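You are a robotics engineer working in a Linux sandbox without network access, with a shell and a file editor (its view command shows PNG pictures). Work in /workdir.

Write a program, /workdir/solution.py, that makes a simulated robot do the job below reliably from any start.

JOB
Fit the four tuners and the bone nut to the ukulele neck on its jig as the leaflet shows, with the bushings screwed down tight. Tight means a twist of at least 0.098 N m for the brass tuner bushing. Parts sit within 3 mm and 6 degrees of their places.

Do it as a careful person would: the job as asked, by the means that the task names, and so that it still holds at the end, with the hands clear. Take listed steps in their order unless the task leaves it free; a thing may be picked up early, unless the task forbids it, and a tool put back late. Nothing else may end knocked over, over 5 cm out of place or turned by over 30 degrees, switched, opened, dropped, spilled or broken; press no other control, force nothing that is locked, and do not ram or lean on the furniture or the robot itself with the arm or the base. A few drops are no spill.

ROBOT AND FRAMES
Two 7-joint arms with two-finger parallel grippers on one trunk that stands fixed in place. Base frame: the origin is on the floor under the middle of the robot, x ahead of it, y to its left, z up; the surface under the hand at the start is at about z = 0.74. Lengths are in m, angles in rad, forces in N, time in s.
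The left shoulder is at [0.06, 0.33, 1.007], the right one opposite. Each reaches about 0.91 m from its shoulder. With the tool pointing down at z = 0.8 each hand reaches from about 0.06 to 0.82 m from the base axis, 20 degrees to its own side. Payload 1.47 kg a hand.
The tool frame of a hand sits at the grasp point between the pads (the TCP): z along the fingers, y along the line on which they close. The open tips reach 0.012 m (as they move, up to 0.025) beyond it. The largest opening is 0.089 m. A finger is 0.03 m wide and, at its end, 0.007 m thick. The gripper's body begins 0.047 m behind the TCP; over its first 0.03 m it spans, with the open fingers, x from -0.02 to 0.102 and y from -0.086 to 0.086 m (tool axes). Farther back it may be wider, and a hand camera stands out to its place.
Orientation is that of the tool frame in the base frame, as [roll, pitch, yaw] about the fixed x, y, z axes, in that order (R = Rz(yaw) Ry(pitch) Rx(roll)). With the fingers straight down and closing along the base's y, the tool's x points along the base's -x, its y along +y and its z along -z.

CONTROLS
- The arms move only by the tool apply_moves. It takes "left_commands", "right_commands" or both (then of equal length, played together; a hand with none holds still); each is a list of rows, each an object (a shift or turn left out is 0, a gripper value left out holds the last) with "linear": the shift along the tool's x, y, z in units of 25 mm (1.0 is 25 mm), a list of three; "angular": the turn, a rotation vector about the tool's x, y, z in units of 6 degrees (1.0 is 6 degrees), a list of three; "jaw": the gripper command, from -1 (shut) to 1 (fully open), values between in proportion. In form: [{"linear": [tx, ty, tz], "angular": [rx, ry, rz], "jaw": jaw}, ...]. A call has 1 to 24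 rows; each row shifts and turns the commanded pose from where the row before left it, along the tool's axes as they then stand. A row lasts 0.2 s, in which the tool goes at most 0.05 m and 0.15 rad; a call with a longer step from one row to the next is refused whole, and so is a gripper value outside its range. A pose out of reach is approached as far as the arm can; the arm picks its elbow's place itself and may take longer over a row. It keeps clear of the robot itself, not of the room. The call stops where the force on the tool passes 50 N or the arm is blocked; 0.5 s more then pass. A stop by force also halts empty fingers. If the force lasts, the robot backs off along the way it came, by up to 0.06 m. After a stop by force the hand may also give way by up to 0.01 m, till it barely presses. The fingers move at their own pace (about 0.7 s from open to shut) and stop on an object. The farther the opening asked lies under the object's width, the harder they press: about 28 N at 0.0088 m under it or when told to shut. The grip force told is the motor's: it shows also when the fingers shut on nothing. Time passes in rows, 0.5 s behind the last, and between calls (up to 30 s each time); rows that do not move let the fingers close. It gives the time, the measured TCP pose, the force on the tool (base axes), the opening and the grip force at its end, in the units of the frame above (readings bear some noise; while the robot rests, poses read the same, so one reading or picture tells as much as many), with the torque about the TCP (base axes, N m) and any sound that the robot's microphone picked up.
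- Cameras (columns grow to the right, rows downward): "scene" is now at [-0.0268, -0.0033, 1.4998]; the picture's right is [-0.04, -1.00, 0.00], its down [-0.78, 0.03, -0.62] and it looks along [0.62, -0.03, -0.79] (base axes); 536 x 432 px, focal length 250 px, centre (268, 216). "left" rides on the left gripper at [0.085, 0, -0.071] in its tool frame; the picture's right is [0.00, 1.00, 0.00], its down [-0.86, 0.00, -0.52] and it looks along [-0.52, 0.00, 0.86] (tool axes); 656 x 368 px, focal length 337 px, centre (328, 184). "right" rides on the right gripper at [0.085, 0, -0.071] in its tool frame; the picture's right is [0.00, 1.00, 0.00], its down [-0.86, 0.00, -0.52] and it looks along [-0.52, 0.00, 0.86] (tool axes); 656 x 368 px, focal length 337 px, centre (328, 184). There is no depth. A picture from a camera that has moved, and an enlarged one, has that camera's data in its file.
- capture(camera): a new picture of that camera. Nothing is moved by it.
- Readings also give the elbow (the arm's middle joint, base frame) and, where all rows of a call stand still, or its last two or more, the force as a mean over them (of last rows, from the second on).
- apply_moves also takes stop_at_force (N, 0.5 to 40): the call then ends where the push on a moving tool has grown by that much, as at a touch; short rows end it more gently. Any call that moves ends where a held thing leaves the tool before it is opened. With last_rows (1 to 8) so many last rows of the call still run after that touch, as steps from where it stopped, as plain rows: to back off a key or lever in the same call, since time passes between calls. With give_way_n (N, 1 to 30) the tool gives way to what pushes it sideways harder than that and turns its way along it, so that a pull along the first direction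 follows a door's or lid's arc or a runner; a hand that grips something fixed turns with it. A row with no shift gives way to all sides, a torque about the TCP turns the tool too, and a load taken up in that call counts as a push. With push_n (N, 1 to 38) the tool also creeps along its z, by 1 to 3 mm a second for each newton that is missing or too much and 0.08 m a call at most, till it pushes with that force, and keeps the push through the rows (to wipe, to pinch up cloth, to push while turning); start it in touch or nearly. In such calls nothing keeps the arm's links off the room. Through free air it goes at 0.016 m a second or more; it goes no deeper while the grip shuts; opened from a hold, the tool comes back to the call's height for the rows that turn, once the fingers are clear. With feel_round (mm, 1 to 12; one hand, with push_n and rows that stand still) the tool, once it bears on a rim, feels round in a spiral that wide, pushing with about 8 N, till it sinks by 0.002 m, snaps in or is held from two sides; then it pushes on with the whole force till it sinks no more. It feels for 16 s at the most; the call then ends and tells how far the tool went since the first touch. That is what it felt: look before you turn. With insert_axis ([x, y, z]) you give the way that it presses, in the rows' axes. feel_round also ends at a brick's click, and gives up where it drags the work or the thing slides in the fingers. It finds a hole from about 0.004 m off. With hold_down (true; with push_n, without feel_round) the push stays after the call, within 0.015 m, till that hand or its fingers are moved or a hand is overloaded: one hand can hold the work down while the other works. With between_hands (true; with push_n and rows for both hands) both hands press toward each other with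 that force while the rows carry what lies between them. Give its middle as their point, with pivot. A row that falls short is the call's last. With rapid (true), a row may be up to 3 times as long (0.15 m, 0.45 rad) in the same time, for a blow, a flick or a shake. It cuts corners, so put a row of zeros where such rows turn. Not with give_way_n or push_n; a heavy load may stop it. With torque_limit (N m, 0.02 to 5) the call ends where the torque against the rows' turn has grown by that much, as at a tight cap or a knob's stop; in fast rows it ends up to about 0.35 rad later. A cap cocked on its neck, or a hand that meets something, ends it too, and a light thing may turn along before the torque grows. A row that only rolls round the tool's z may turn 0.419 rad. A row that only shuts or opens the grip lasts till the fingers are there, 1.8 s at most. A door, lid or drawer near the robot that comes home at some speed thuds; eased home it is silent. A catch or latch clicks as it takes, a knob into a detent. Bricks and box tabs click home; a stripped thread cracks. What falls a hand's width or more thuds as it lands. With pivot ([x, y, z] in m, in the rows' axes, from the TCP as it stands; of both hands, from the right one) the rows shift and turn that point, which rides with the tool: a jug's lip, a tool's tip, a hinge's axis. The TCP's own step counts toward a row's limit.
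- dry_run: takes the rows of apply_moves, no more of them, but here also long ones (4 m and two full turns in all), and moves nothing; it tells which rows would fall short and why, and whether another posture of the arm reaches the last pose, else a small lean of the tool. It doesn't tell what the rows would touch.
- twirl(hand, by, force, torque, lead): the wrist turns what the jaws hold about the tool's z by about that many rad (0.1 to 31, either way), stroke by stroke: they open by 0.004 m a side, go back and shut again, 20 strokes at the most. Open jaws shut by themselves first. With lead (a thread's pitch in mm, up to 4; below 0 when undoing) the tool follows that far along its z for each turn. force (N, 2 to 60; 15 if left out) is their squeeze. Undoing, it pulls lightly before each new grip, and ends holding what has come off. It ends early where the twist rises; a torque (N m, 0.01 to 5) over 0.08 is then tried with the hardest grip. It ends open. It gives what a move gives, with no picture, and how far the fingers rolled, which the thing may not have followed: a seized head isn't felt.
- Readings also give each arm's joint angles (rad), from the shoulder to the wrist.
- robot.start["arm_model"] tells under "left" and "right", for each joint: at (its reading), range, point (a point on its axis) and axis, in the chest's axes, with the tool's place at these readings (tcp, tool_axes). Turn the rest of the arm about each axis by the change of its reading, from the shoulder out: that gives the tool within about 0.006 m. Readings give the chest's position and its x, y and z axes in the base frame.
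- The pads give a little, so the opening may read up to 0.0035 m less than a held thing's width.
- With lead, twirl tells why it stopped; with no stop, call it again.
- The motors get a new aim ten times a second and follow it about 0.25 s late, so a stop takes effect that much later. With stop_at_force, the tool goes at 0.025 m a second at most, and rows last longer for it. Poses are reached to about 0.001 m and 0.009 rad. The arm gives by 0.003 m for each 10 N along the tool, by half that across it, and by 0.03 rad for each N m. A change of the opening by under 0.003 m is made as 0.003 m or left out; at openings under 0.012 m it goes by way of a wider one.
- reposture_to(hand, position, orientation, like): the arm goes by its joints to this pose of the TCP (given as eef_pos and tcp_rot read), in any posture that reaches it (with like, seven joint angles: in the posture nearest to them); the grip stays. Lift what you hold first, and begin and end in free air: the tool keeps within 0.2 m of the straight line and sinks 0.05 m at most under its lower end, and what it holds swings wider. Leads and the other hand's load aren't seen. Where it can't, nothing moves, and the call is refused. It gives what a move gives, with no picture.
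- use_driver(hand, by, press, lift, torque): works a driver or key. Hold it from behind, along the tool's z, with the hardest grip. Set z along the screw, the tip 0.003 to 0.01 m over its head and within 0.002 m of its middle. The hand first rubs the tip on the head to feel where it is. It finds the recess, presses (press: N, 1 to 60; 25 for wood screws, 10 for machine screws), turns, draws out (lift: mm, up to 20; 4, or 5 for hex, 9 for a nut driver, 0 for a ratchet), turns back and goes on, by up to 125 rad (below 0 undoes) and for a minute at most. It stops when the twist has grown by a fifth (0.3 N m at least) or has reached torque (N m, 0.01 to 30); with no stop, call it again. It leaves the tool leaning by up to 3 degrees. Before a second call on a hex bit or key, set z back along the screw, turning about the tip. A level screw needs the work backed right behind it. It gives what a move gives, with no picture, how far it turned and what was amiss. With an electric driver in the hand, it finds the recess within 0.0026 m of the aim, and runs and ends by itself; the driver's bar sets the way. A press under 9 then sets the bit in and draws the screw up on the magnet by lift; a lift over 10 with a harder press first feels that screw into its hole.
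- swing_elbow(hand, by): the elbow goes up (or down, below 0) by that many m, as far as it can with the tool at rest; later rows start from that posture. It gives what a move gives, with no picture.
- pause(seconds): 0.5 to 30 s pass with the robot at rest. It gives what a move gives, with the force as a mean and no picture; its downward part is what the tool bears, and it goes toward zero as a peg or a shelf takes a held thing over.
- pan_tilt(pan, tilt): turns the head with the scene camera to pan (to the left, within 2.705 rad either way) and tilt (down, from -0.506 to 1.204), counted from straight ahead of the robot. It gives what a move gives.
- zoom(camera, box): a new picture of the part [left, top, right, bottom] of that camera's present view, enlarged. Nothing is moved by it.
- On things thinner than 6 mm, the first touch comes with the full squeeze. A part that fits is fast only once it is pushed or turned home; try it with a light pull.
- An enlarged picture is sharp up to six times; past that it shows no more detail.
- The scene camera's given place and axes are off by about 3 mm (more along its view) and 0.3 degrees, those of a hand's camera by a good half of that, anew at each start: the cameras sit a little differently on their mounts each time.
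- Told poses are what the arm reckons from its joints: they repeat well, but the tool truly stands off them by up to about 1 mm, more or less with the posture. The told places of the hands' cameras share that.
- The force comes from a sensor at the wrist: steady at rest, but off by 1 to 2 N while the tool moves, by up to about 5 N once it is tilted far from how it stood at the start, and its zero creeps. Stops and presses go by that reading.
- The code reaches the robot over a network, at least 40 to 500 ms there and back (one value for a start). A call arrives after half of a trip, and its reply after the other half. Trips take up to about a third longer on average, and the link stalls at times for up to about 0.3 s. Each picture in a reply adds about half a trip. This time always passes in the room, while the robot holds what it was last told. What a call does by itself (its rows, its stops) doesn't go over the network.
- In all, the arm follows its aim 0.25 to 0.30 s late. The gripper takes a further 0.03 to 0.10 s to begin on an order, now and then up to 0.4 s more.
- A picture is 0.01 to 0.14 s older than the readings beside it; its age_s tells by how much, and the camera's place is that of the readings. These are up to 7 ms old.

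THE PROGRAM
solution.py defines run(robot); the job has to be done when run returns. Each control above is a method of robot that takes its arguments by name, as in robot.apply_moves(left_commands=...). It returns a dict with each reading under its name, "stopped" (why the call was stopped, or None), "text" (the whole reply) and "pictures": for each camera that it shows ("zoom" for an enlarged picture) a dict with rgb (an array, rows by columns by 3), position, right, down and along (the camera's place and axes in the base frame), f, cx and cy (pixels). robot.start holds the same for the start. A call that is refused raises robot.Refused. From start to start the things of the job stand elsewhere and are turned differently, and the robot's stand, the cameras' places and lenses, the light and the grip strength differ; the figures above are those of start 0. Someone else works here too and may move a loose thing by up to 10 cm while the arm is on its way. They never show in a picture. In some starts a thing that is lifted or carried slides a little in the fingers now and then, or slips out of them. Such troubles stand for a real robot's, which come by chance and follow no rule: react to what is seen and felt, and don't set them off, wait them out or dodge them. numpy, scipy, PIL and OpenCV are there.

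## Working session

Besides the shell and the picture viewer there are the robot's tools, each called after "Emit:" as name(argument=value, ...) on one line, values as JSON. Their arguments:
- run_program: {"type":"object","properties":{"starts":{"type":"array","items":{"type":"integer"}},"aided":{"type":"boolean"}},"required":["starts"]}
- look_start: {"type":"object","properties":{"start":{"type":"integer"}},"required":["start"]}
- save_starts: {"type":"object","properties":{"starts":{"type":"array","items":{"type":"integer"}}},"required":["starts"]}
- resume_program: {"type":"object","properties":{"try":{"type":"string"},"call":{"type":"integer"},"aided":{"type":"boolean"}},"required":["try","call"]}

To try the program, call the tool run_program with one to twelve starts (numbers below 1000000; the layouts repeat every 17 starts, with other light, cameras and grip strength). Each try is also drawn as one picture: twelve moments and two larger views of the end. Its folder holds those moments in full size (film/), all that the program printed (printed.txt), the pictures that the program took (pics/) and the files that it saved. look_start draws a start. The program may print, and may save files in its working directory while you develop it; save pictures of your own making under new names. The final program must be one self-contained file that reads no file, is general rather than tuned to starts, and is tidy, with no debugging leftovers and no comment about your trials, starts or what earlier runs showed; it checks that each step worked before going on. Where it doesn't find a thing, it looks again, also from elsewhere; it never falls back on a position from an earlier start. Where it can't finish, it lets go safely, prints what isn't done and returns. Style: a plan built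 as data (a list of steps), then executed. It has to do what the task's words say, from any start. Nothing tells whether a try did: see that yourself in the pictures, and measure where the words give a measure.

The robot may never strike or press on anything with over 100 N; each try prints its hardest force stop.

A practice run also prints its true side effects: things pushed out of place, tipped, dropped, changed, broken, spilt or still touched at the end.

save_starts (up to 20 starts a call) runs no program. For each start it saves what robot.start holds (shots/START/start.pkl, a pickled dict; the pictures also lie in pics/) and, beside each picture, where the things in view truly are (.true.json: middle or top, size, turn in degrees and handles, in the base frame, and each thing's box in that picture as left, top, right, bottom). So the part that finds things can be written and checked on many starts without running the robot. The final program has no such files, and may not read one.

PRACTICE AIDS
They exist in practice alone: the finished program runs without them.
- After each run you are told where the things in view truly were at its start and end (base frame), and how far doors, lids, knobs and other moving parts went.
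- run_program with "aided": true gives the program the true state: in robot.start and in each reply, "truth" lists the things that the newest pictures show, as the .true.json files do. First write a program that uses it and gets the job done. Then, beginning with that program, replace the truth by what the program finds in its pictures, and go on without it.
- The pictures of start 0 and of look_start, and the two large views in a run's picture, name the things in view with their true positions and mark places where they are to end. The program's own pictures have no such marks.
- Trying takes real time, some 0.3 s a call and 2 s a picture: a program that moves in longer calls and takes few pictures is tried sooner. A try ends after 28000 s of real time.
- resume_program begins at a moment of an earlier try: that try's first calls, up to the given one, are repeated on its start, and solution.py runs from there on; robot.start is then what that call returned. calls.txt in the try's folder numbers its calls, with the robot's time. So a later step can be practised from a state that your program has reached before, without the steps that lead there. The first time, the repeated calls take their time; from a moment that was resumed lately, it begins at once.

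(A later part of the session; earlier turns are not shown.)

View /workdir/v/a.png

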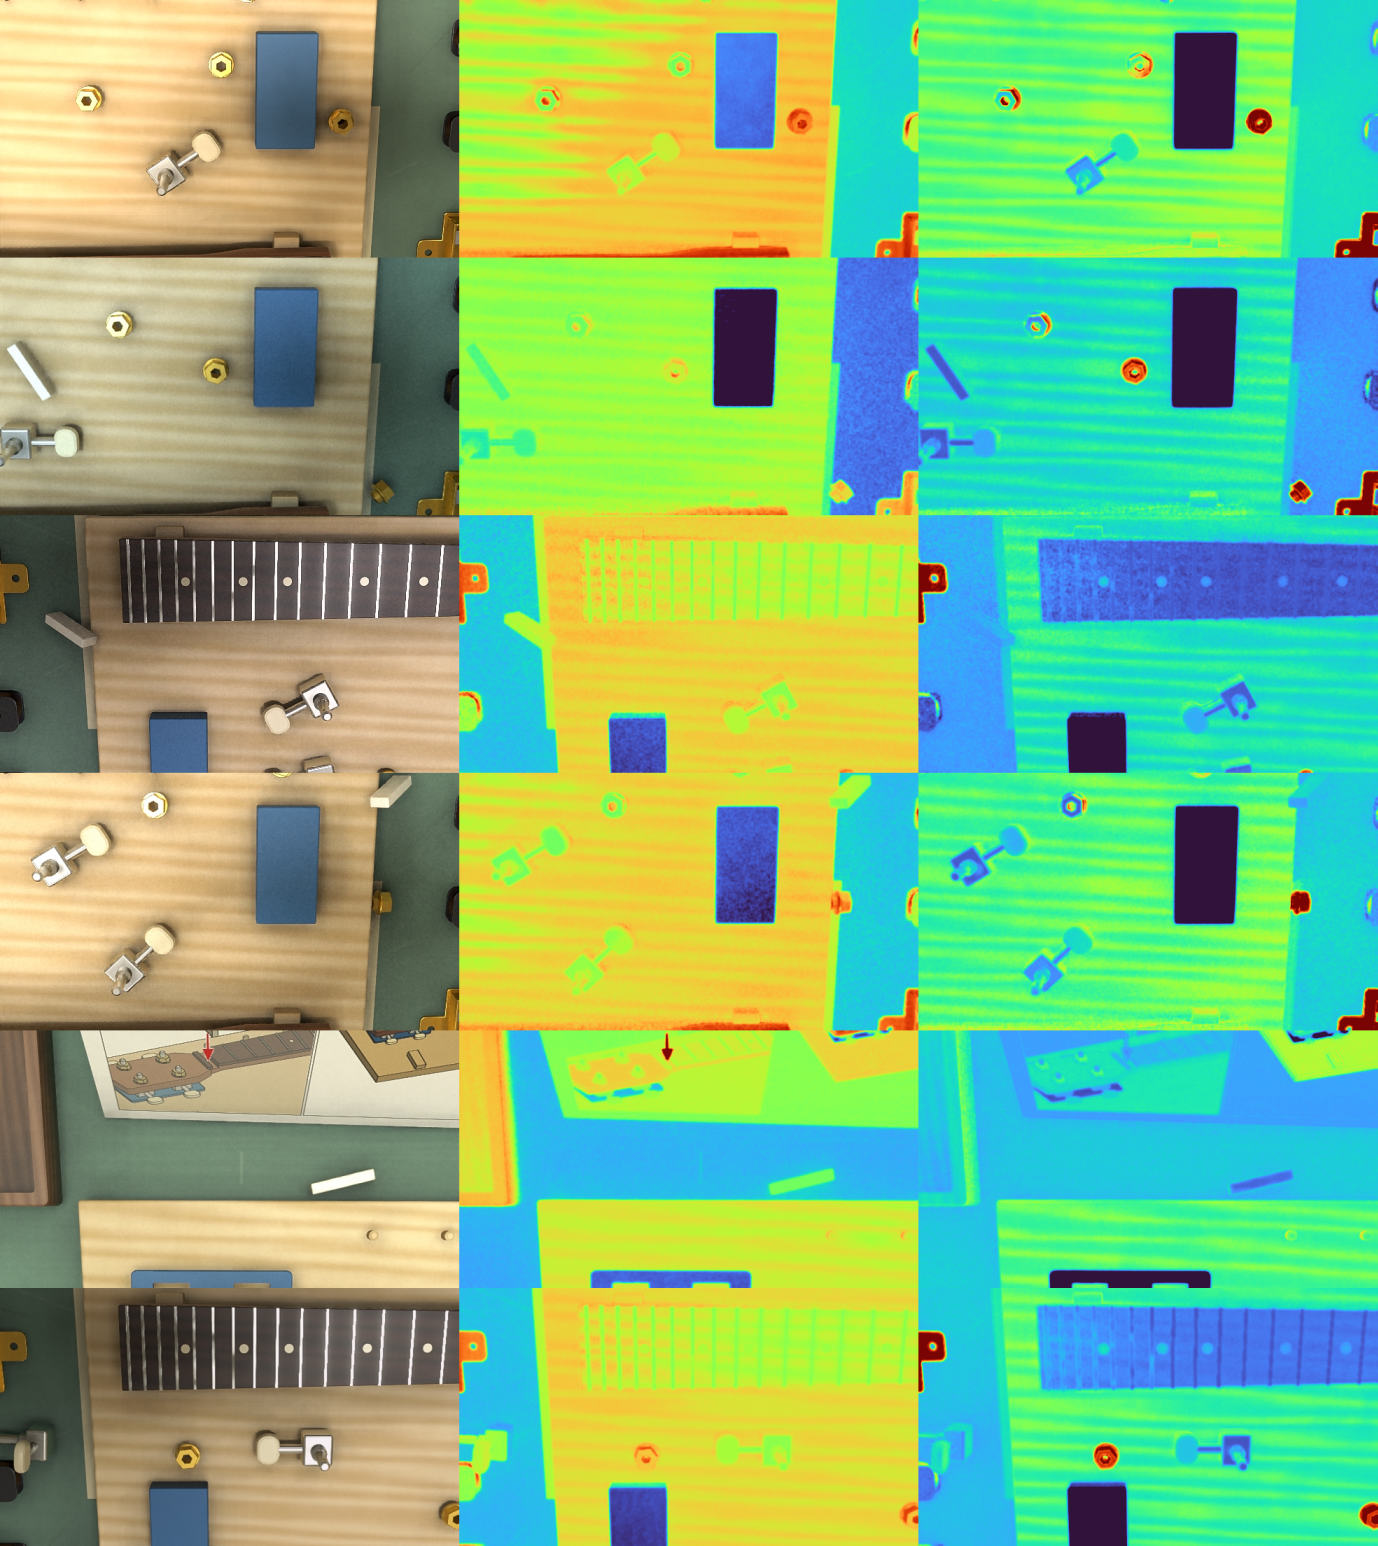

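```bash
cd /workdir && ls && wc -l dev/* solution.py && cat dev/lib1.py
```

```text
dev
pics
runs
shots
solution.py
src
start0
tab.py
v
    9 dev/c1.py
   20 dev/fing.pkl
   53 dev/lib0.py
  109 dev/lib1.py
   20 dev/m1.py
   61 dev/m2.py
   25 dev/m3.py
   15 dev/m4.py
   43 dev/m5.py
  133 dev/meas.py
   15 dev/mont.py
   22 dev/x13left.pkl
  140 solution.py
  665 total
import numpy as np, cv2, json, pickle
from scipy.spatial.transform import Rotation
from PIL import Image
X, Y, Z = np.eye(3)
DOWN = np.diag([-1.0, 1.0, -1.0])
def rot(v): return Rotation.from_rotvec(np.array(v, float)).as_matrix()
def rotvec(R): return Rotation.from_matrix(R).as_rotvec()
def frame(R=np.eye(3), t=(0, 0, 0)):
    T = np.eye(4); T[:3, :3], T[:3, 3] = R, t
    return T
def unit(v): return np.asarray(v, float) / np.linalg.norm(v, axis=-1, keepdims=True)
inv = np.linalg.inv
def wrap(a): return (a + np.pi) % (2 * np.pi) - np.pi
CAMERA = frame(rot(-0.5435 * Y) @ rot(np.pi / 2 * Z), (85, 0, -71))
def swing_twist(R):
    axis = np.cross(-Z, R[:, 2]); s = np.linalg.norm(axis)
    swing = axis / s * np.arctan2(s, -R[2, 2]) if s > 1e-9 else np.zeros(3)
    M = rot(-swing) @ R @ DOWN
    return swing, np.arctan2(M[1, 0], M[0, 0])
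class Arm:
    def __init__(s, robot, side, state):
        s.robot, s.side, s.state = robot, side, state
        m = robot.start['arm_model'][side]
        s.at, s.range = np.array(m['at']), np.array(m['range'])
        chest = np.array(robot.start['chest position'])
        s.points = (np.array(m['point']) + chest) * 1000; s.axes = unit(np.array(m['axis']))
        s.home = frame(rot(rotvec(np.array(m['tool_axes']).T)), (np.array(m['tcp']) + chest) * 1000)
        s.sign = 1 if side == 'left' else -1
        s.aim = s.pose
    def read(s, k): return np.array(s.state[s.side + '_' + k], float)
    @property
    def pose(s): return frame(Rotation.from_euler('xyz', s.read('tcp_rot')).as_matrix(), s.read('eef_pos') * 1000)
    @property
    def q(s): return s.read('joint angles')
    def fk(s, q):
        T = np.eye(4); P = []; A = []
        for R, p, a in zip(Rotation.from_rotvec(s.axes * (q - s.at)[:, None]).as_matrix(), s.points, s.axes):
            P.append(T[:3, :3] @ p + T[:3, 3]); A.append(T[:3, :3] @ a)
            T = T @ frame(R, p - R @ p)
        return T @ s.home, np.array(P), np.array(A)
    def ik(s, T, q=None):
        if q is None:
            d = T[:3, 3] - 250 * T[:3, 2] - s.points[0]; az = np.arctan2(d[1], d[0])
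            q = np.array([-s.sign * az, 0.1, 0, 1.6, 0, 1.0, wrap(s.sign * (swing_twist(T[:3, :3])[1] - az) - np.pi)])
        q = q.copy(); free = [0, 1, 3, 4, 5, 6]
        for _ in range(40):
            F, P, A = s.fk(q)
            e = np.r_[(T[:3, 3] - F[:3, 3]) / 300, rotvec(T[:3, :3] @ F[:3, :3].T)]
            if np.abs(e).max() < 1e-3: 
                q[6] = wrap(q[6]); return q
            J = np.c_[np.cross(A, F[:3, 3] - P) / 300, A].T[:, free]
            dq = np.linalg.solve(J.T @ J + 1e-3 * np.eye(6), J.T @ e)
            q[free] += dq / max(1, np.abs(dq).max() / 0.4)
        return None
    def call(s, name, **kw):
        d = getattr(s.robot, name)(**kw); s.state.update(d); return d
    def path(s, T, step=40, turn=0.13, far=False):
        A = s.aim
        (s0, t0), (s1, t1) = swing_twist(A[:3, :3]), swing_twist(T[:3, :3])
        dt = wrap(t1 - t0)
        if far:
            q = s.ik(T)
            if q is not None:
                want = s.sign * (q[6] - s.q[6]); dt += 2 * np.pi * round((want - dt) / (2 * np.pi))
        n = int(max(np.linalg.norm(T[:3, 3] - A[:3, 3]) / step, (abs(dt) + np.linalg.norm(s1 - s0)) / turn)) + 1
        return [frame(rot(s0 + (s1 - s0) * u) @ rot((t0 + dt * u) * Z) @ DOWN, A[:3, 3] + (T[:3, 3] - A[:3, 3]) * u) for u in np.arange(1, n + 1) / n]
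    def play(s, poses, jaw=None, **kw):
        for i in range(0, len(poses), 24):
            rows = []
            for T in poses[i:i + 24]:
                D = inv(s.aim) @ T; s.aim = T
                rows.append({'linear': (D[:3, 3] / 25).tolist(), 'angular': (rotvec(D[:3, :3]) / np.radians(6)).tolist()})
                if jaw is not None: rows[-1]['jaw'] = jaw
            d = s.call('apply_moves', **{s.side + '_commands': rows}, **kw)
            if d['stopped']:
                s.aim = s.pose; return d
        return d
    def go(s, T, far=True, step=40, **kw):
        d = s.play(s.path(T, far=far, step=step), **kw)
        e = inv(T) @ s.pose
        if np.linalg.norm(e[:3, 3]) > 3 or np.linalg.norm(rotvec(e[:3, :3])) > 0.03:
            if not kw: print('short', s.side, e[:3, 3].round(1), rotvec(e[:3, :3]).round(3), d['stopped'], s.q)
            s.aim = s.pose
        return d
    def posture(s, T):
        d = s.call('reposture_to', hand=s.side, position=(T[:3, 3] / 1000).tolist(), orientation=Rotation.from_matrix(T[:3, :3]).as_euler('xyz').tolist(), like=s.ik(T).tolist())
        s.aim = T; return d
    def jaw(s, w):
        return s.play([s.aim], jaw=float(np.clip(w / 44.5 - 1, -1, 1)))
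    def pause(s, t=0.5): return s.call('pause', seconds=t)
    def shot(s, P, k, name=None):
        c = inv(s.pose @ CAMERA) @ np.r_[P, 1]
        w, h = 656 / k, 368 / k
        u = np.clip(328 + 337 * c[0] / c[2], w / 2, 656 - w / 2); v = np.clip(184 + 337 * c[1] / c[2], h / 2, 368 - h / 2)
        z = s.robot.zoom(camera=s.side, box=[u - w / 2, v - h / 2, u + w / 2, v + h / 2])['pictures']['zoom']
        if name:
            Image.fromarray(z['rgb']).save(name + '.png')
            j = {k: v for k, v in z.items() if k != 'rgb'}; j.update(tool=s.pose, q=s.q, width=s.read('grip_width') * 1000, side=s.side)
            json.dump({k: (v.tolist() if hasattr(v, 'tolist') else v) for k, v in j.items()}, open(name + '.json', 'w'))
        return z
def tool(p, yaw=0, pitch=0): return frame(rot(yaw * Z) @ rot(pitch * Y) @ DOWN, p)
def eye(p, yaw, lean):
    R = rot(yaw * Z) @ rot((0.5435 - lean) * Y) @ DOWN
    return frame(R, np.array(p) - R @ CAMERA[:3, 3])
def arms(robot):
    st = dict(robot.start); return Arm(robot, 'left', st), Arm(robot, 'right', st)
def truth(robot, name):
    t = robot.start['truth']; t = t['things'] if isinstance(t, dict) else t
    return [x for x in t if x['name'] == name]
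```

```bash
cd /workdir && cat dev/meas.py && cat dev/m2.py && cat dev/m5.py
```

```text
import numpy as np, cv2, json, glob
from scipy.spatial import ConvexHull
from scipy.spatial.transform import Rotation as Rot
from PIL import Image
def T(R=None,t=(0,0,0)):
    M=np.eye(4); 
    if R is not None: M[:3,:3]=R
    M[:3,3]=t; return M
def tw(x): return T(Rot.from_rotvec(x[3:6]).as_matrix(),x[:3])
def ap(M,P): return P@M[:3,:3].T+M[:3,3]
def load(f):
    j=json.load(open(f+'.json')); rgb=np.array(Image.open(f+'.png').convert('RGB'))
    R=np.array([j['right'],j['down'],j['along']]).T; u,_,v=np.linalg.svd(R); R=u@v
    return dict(name=f,rgb=rgb,cam=T(R,np.array(j['position'])*1000),f=j['f'],c=np.array([j['cx'],j['cy']])-0.5,feat={},j=j)
def pj(v,Pc,x={}):
    q=Pc[:,:2]/Pc[:,2:]
    return q*(1+x.get('fs',0)+x.get('k1',0)*(q*q).sum(1,keepdims=True))*v['f']+v['c']
def feat(v,s):
    if s not in v['feat']:
        L=np.log(cv2.GaussianBlur(v['rgb'].astype(np.float32),(0,0),s)+25)
        v['feat'][s]=np.dstack([L.mean(2),2*(L[...,0]-L[...,2]),2*(L[...,1]-(L[...,0]+L[...,2])/2)])
    return v['feat'][s]
def loft(rings):
    """rings: list of (n,3) ccw seen from the top; returns A,B,n1,n2,planes"""
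    rings=[np.asarray(r,float) for r in rings]; n=len(rings[0]); c=np.vstack(rings).mean(0)
    def nrm(a,b,d):
        k=np.cross(b-a,d-a); k/=np.linalg.norm(k,axis=-1,keepdims=True)
        return k*np.sign(((a-c)*k).sum(-1,keepdims=True))
    side=[nrm(a,np.roll(a,-1,0),b) for a,b in zip(rings,rings[1:])]
    cap=[np.tile(nrm(r[0],r[n//3],r[2*n//3]),(n,1)) for r in (rings[0],rings[-1])]
    fs=[cap[0]]+side+[cap[1]]
    A=[];B=[];N1=[];N2=[]
    for i,r in enumerate(rings):
        A+=[r];B+=[np.roll(r,-1,0)];N1+=[fs[i]];N2+=[fs[i+1]]
    for i,s in enumerate(side):
        A+=[rings[i]];B+=[rings[i+1]];N1+=[s];N2+=[np.roll(s,1,0)]
    pl=[np.c_[s,-(s*r).sum(1)] for s,r in zip(side,rings)]+[np.r_[cap[0][0],-cap[0][0]@rings[0][0]][None],np.r_[cap[1][0],-cap[1][0]@rings[-1][0]][None]]
    return np.vstack(A),np.vstack(B),np.vstack(N1),np.vstack(N2),np.vstack(pl)
def circ(r,z,n=24,c=(0,0)):
    a=np.arange(n)*2*np.pi/n; return np.c_[c[0]+r*np.cos(a),c[1]+r*np.sin(a),np.full(n,z)]
def rrect(w,h,r,z,c=(0,0),k=4):
    P=[]
    for q,(sx,sy) in enumerate([(1,1),(-1,1),(-1,-1),(1,-1)]):
        if r==0: P.append([c[0]+sx*w/2,c[1]+sy*h/2,z]); continue
        for a in (q+np.linspace(0,1,k))*np.pi/2: P.append([c[0]+sx*(w/2-r)+r*np.cos(a),c[1]+sy*(h/2-r)+r*np.sin(a),z])
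    return np.array(P)
def rim(ring,inward=True):
    ring=np.asarray(ring,float); B=np.roll(ring,-1,0); n=np.tile([0,0,1.],(len(ring),1))
    return ring,B,n,-n,None
def samples(parts,cnt=None,step=0.8):
    A,B,N1,N2=[np.vstack([p[i] for p in parts]) for i in range(4)]
    if cnt is None: cnt=np.maximum(1,np.round(np.linalg.norm(B-A,axis=1)/step)).astype(int)
    i=np.repeat(np.arange(len(A)),cnt); s=np.concatenate([(np.arange(k)+.5)/k for k in cnt])
    D=B-A; 
    return A[i]+D[i]*s[:,None],(D/np.linalg.norm(D,axis=1,keepdims=True))[i],N1[i],N2[i],cnt
def visible(parts,P,N1,N2,eye,crease=40):
    V=eye-P; a=(V*N1).sum(1)>0; b=(V*N2).sum(1)>0
    ok=(a!=b)|((a|b)&((N1*N2).sum(1)<np.cos(np.radians(crease))))
    for p in parts:
        if p[4] is None: continue
        d0=P@p[4][:,:3].T+p[4][:,3]+0.1; dv=V@p[4][:,:3].T
        t=-d0/np.where(abs(dv)<1e-9,1e-9,dv)
        lo=np.where(dv<0,t,0).max(1).clip(0); hi=np.where(dv>=0,t,1).min(1)
        ok&=~(lo<hi)
    return ok
def edges(v,uv,n,rad):
    s=max(0.8,round(rad/5,1)); F=feat(v,s); st=s*0.7; k=int(rad/st)+2; d=np.arange(-k,k+1)*st
    t=n[:,::-1]*[1,-1]; pr=0
    for o in (-1.5,0,1.5):
        q=(uv[:,None]+n[:,None]*d[None,:,None]+t[:,None]*o*s).astype(np.float32)
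        pr=pr+cv2.remap(F,q[...,0],q[...,1],cv2.INTER_LINEAR,borderMode=cv2.BORDER_REPLICATE)/3
    g=np.linalg.norm(pr[:,2:]-pr[:,:-2],axis=2); d=d[1:-1]
    pk=(g[:,1:-1]>=g[:,2:])&(g[:,1:-1]>g[:,:-2])
    sc=pk*g[:,1:-1]/(g[:,1:-1]+0.15)*np.exp(-.5*(d[1:-1]/(rad*.6))**2)
    i=sc.argmax(1)+1; r=np.arange(len(i)); a,b,c=g[r,i-1],g[r,i],g[r,i+1]
    off=d[i]+st*.5*(a-c)/np.minimum(a-2*b+c,-1e-6)*(sc.max(1)>0)
    return off,(sc.max(1)>0)*b**2/(b**2+.08**2)
def fit(views,model,place,x0,sig,rads=(2.5,2,1.5,1,1,.7,.7,.5,.5,.4,.4),step=.8,crease=40):
    """model(x)->parts ; place(x,v)->model to camera"""
    keys=list(x0); x=dict(x0); cnt=samples(model(x),step=step)[4]
    free=[k for k in keys if sig.get(k,0)>0]
    for rad in rads:
        parts=model(x); P,D,N1,N2,_=samples(parts,cnt)
        pert=[]
        for k in free:
            y=dict(x); h=sig[k]*1e-3; y[k]+=h; pert.append((y,h,samples(model(y),cnt)[0]))
        Js=[];rs=[];ws=[]
        for v in views:
            M=place(x,v); ok=visible(parts,P,N1,N2,np.linalg.inv(M)[:3,3],crease)
            uv=pj(v,ap(M,P),x); ok&=(uv>3).all(1)&(uv<[652,364]).all(1)
            uv=uv[ok]; v['uv']=uv
            if ok.sum()<5: v['res']=(0,0); continue
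            t=pj(v,ap(M,P[ok]+D[ok]*.1),x)-uv; t/=np.linalg.norm(t,axis=1,keepdims=True); n=t[:,::-1]*[1,-1]
            sc=v['f']/ap(M,P[ok])[:,2].mean()
            off,w=edges(v,uv,n,max(1.5,rad*sc))
            w=w/(1+(off/sc/(rad*.4))**2)
            Js.append(np.array([((pj(v,ap(place(y,v),Q[ok]),y)-uv)*n).sum(1)/h for y,h,Q in pert]).T/sc); rs.append(off/sc); ws.append(w)
            v['res']=(round(float(np.sqrt((w*(off/sc)**2).sum()/w.sum())),3),round(float(w.mean()),2))
        J=np.vstack(Js);r=np.concatenate(rs);w=np.concatenate(ws)/0.5**2
        Pm=np.diag([1/sig[k]**2 for k in free])
        dx=np.linalg.solve(J.T@(J*w[:,None])+Pm,J.T@(w*r)-Pm@np.array([x[k]-x0[k] for k in free]))
        for k,d in zip(free,dx): x[k]+=d
    return x
def show(views,out,cols=2,scale=1):
    ims=[]
    for v in views:
        im=cv2.resize(v['rgb'],None,fx=scale,fy=scale,interpolation=cv2.INTER_AREA if scale<1 else cv2.INTER_CUBIC)
        for u in v['uv']: 
            a,b=np.round((u+.5)*scale-.5).astype(int); im[b:b+1,a:a+1]=(255,0,255) 
            im[b:b+2,a:a+2]=(255,0,255) 
        ims.append(im)
    while len(ims)%cols: ims.append(ims[0]*0)
    Image.fromarray(np.vstack([np.hstack(ims[i:i+cols]) for i in range(0,len(ims),cols)])).save(out)
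def pr(x): print({k:round(float(v),4 if abs(v)<.1 else 2) for k,v in x.items()})
def six(x,p): return tw([x.get(p+k,0) for k in ('x','y','z','a','b','c')])

def wall(ring,h,hole):
    """outline of a slab: top edge where the wall is hidden, foot where it shows"""
    ring=np.asarray(ring,float); B=np.roll(ring,-1,0); d=B-ring; n=np.c_[d[:,1],-d[:,0],0*d[:,0]]; n/=np.linalg.norm(n,axis=1,keepdims=True)
    if hole: n=-n
    up=np.tile([0,0,1.],(len(ring),1)); dz=[0,0,-h]
    return np.vstack([ring,ring+dz]),np.vstack([B,B+dz]),np.vstack([n,n]),np.vstack([up,-up]),None
import pickle
CAM=T(Rot.from_rotvec([0,-0.5435,0]).as_matrix()@Rot.from_rotvec([0,0,np.pi/2]).as_matrix(),(85,0,-71))
ORDER=[0,1,10,11,12,13,16,2,3,4,5,7]
def loadc(f,start,side):
    v=load(f); C=pickle.load(open('dev/fing.pkl','rb'))[1][2*ORDER.index(start)+(side=='right')]
    j=v['j']; tool=np.array(j['tool']) if 'tool' in j else T(np.array(j['rot']),np.array(j['tcp'])*1000)
    v['cam']=tool@CAM@tw(C); return v
def ortho(v,x0,x1,y0,y1,z,s):
    xs=np.arange(x1,x0,-1/s); ys=np.arange(y1,y0,-1/s); G=np.stack([*np.meshgrid(xs,ys,indexing='ij'),np.full((len(xs),len(ys)),z)],-1)
    uv=pj(v,ap(np.linalg.inv(v['cam']),G.reshape(-1,3))).reshape(len(xs),len(ys),2).astype(np.float32)
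    return cv2.remap(v['rgb'],uv[...,0],uv[...,1],cv2.INTER_LINEAR)
from meas import *
import pickle
CAM=T(Rot.from_rotvec([0,-0.5435,0]).as_matrix()@Rot.from_rotvec([0,0,np.pi/2]).as_matrix(),(85,0,-71))
for n in ['wide','f0','f2','s0','s3']:
    v=load(f'runs/008_start0/right_{n}'); M=np.linalg.inv(np.array(v['j']['tool']))@v['cam']
    print(n,(M[:3,3]).round(2),Rot.from_matrix(CAM[:3,:3].T@M[:3,:3]).as_rotvec().round(4))
def slab(w,r,z0,z1,y0,y1):
    o=rrect(w,z1-z0,r,0,(0,(z0+z1)/2),k=5)
    return loft([np.c_[o[:,0],np.full(len(o),y),o[:,1]] for y in (y0,y1)])
def model_for(op):
    def model(x):
        tip=x['tipo'] if op else x['tipc']; w=(x['wo'] if op else x['wc'])/2; ps=[]
        for s in (-1,1):
            ps+=[slab(x['pw'],x['pr'],tip-x['ins']-36,tip-x['ins'],s*w,s*(w+x['pt'])),slab(x['fw'],x['fr'],tip-38,tip,s*(w+x['pt']),s*(w+x['ft'])),slab(x['rw'],x['rr'],tip-38,tip-x['ri'],s*(w+x['ft']),s*(w+x['rt']))]
        return ps
    return model
def silh(parts,P,eye):
    V=P-eye; ok=np.ones(len(P),bool)
    for p in parts:
        d0=eye@p[4][:,:3].T+p[4][:,3]+0.05; dv=V@p[4][:,:3].T
        t=-d0/np.where(abs(dv)<1e-9,1e-9,dv)
        ok&=~(np.where(dv<0,t,0).max(1)<np.where(dv>=0,t,9).min(1))
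    return ok
import meas
vis0=meas.visible
def vis(parts,P,N1,N2,eye,crease): return vis0(parts,P,N1,N2,eye,179)&silh(parts,P,eye)&(P[:,2]>P[:,2].max()-27)
meas.visible=vis
x0=dict(tipo=12,tipc=25,wo=88.9,wc=19.6,pw=28,pr=3,ins=1,pt=2,fw=30,fr=4,ft=7,rw=18,rr=6,ri=7,rt=12)
groups=[]
for d in sorted(glob.glob('runs/008_*')):
    for s in ('left','right'):
        groups.append([load(f'{d}/{s}_f{j}') for j in range(3)])
# gauss-newton over shared shape + per-camera offsets, alternating
def both(x): return model_for(True)(x)+model_for(False)(x)
def vis2(parts,P,N1,N2,eye,crease):
    op=cur['open']; ps=parts[:6] if op else parts[6:]
    m=(abs(P[:,1])>35)==op
    tip=P[m,2].max()
    return m&vis0(ps,P,N1,N2,eye,179)&silh(ps,P,eye)&(P[:,2]>tip-27)
meas.visible=vis2
cur={}
def place(x,v):
    cur['open']=v['j']['width']>50
    return np.linalg.inv(CAM@six(x,v.get('key','c')))
x=dict(x0); cams=[dict(cx=0,cy=0,cz=0,ca=0,cb=0,cc=0) for g in groups]
for it in range(3):
    for g,c in zip(groups,cams):
        for v in g: v['key']='c'
        y=fit(g,both,place,{**x,**c},dict(cx=3,cy=3,cz=4,ca=.01,cb=.01,cc=.01),rads=(5,4,3,2,1,.7,.5) if it==0 else (1,.5,.3),step=1)
        c.update({k:y[k] for k in c})
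    C=np.array([list(c.values()) for c in cams]); print('mean',C.mean(0).round(4),'sd',C.std(0).round(4))
    sub=list(range(0,24,3))
    xx=dict(x); sig={k:1 for k in x0}; sig['wo']=0
    for i in sub:
        for v in groups[i]: v['key']=f'c{i}'
        for k,val in cams[i].items(): xx[f'c{i}'+k[1]]=val; sig[f'c{i}'+k[1]]=1 if k[1] in 'xyz' else .003
    y=fit(sum([groups[i] for i in sub],[]),both,place,xx,sig,rads=(1,.6,.4),step=1)
    x={k:y[k] for k in x0}; pr(x)
print(C.round(4)); print([v['res'][0] for g in groups for v in g][:24])
pickle.dump((x,C),open('dev/fing.pkl','wb'))
show(groups[0]+groups[3],'v/a.png',3,.75)
from meas import *
import sys
P='runs/006_start13/'
def run(names,side,model,x0,pose,free='xyzc',rads=(4,3,2,2,1.5,1,1,.7,.5,.4,.3),crease=40,fixed=(),step=.6):
    V=[loadc(P+n,13,side) for n in names]
    x={**x0,**{'o'+k:v for k,v in zip('xyzabc',pose)}}
    sig={'o'+k:(3 if k in 'xyz' else .1) for k in free}
    for i,v in enumerate(V):
        v['key']=f'v{i}'
        for k in 'xyz': x[f'v{i}{k}']=0; sig[f'v{i}{k}']=.15
    R0=x.get('R0')
    def place(x,v): return np.linalg.inv(six(x,v['key'])@v['cam'])@six(x,'o')
    x=fit(V,model,place,x,sig,rads=rads[:6],crease=crease,step=step)
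    sig.update({k:1 for k in x0 if k not in fixed})
    x=fit(V,model,place,x,sig,rads=rads[2:],crease=crease,step=step)
    pr({k:v for k,v in x.items() if k[0]!='v'}); print([v['res'] for v in V]); print(np.array([[x[f'v{i}{k}'] for k in 'xyz'] for i in range(len(V))]).round(1).tolist())
    return V
def tuner(x):
    st=lambda y:np.c_[circ(x['sr'],0,16)[:,0],np.full(16,y),x['sz']+circ(x['sr'],0,16)[:,1]]
    b=lambda i,z: rrect(x['bw']-2*i,x['bl']-2*i,x['br']-i,x['sz']+z,(0,x['by']),5)
    return [loft([rrect(x['w'],x['l'],x['r'],z,k=3) for z in (0.3,x['h'])]),loft([circ(x['cr'],x['h']),circ(x['cr'],x['c1']),circ(x['pr'],x['c2'])]),
      loft([circ(x['pr'],x['c2']),circ(x['pr'],x['p1']),circ(x['tr'],x['p2'])]),loft([st(x['l']/2),st(x['by']-x['bl']/2)]),
      loft([b(x['bi'],-x['bt']),b(0,-x['bt2']),b(0,x['bt2']),b(x['bi'],x['bt'])])]
t0=dict(w=19.7,l=17.7,r=1.3,h=12.7,cr=4.2,c1=18.5,c2=20,pr=3,p1=38.5,p2=40,tr=1.8,sr=2.4,sz=6.5,bw=18,bl=14,br=6,by=29,bi=1.2,bt=3.2,bt2=1.5)
def bush(x):
    hx=lambda r,z: circ(r/np.cos(np.pi/6),z,6)
    return [loft([circ(x['sr'],0),circ(x['sr'],x['f0'])]),loft([circ(x['fr'],x['f0']),circ(x['fr'],x['f1'])]),loft([hx(x['af'],x['f1']),hx(x['af'],x['h1']),hx(x['at'],x['h2'])]),rim(hx(x['ho'],x['h2']))]
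b0=dict(sr=4,f0=3,fr=7.5,f1=4.2,af=5.7,h1=10.8,h2=11.5,at=5.2,ho=2.7)
def neck(x):
    o=np.array([(0,x['y0']),(-x['w0'],x['y1']),(-x['w1'],x['y2']),(-x['w2'],x['y3']),(x['w2'],x['y3']),(x['w1'],x['y2']),(x['w0'],x['y1'])])
    ps=[loft([np.c_[o,np.full(7,z)] for z in (0,x['h'])])]
    ps+=[rim(circ(x['hr'],x['h'],24,(a*x['dx']/2,b*x['dy']/2))) for a in (-1,1) for b in (-1,1)]
    ps+=[loft([rrect(x['rw'],x['rl'],0,z,(0,x['ry'])) for z in (x['h'],x['rh'])])]
    o=np.array([(x['fw'],x['fy']),(-x['fw'],x['fy']),(-x['fw2'],x['fy2']),(x['fw2'],x['fy2'])])
    ps+=[loft([np.c_[o,np.full(4,z)] for z in (x['h'],x['fh'])])]
    return ps
n0=dict(y0=49.5,w0=28.5,y1=42.5,w1=28.7,y2=-41,w2=18,y3=-59,h=13,hr=4.8,dx=35,dy=46,rw=35.5,rl=4.6,ry=-59.5,rh=17,fw=18,fy=-69,fw2=23,fy2=-321.5,fh=18)
if __name__=='__main__':
    a=np.radians(-127); c=np.array([427,-62,740])-13.5*np.array([-np.sin(a),np.cos(a),0])
    V=run([f'tuner{i}' for i in range(5)],'right',tuner,t0,[*c,0,0,a],free='xyzc')
    V2=run([f'bush{i}' for i in range(5)],'left',bush,b0,[623,72,758,0,0,np.radians(-144)],free='xyc',fixed=('sr',),step=.3)
    V3=run([f'head{i}' for i in range(5)]+[f'slot{i}' for i in range(5)],'left',neck,n0,[495,148.7,768,0,0,0],free='xyc',fixed=('fw2','fy2'))
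    show([V[1],V[2],V2[1],V2[2],V3[2],V3[8]],'v/a.png')
```

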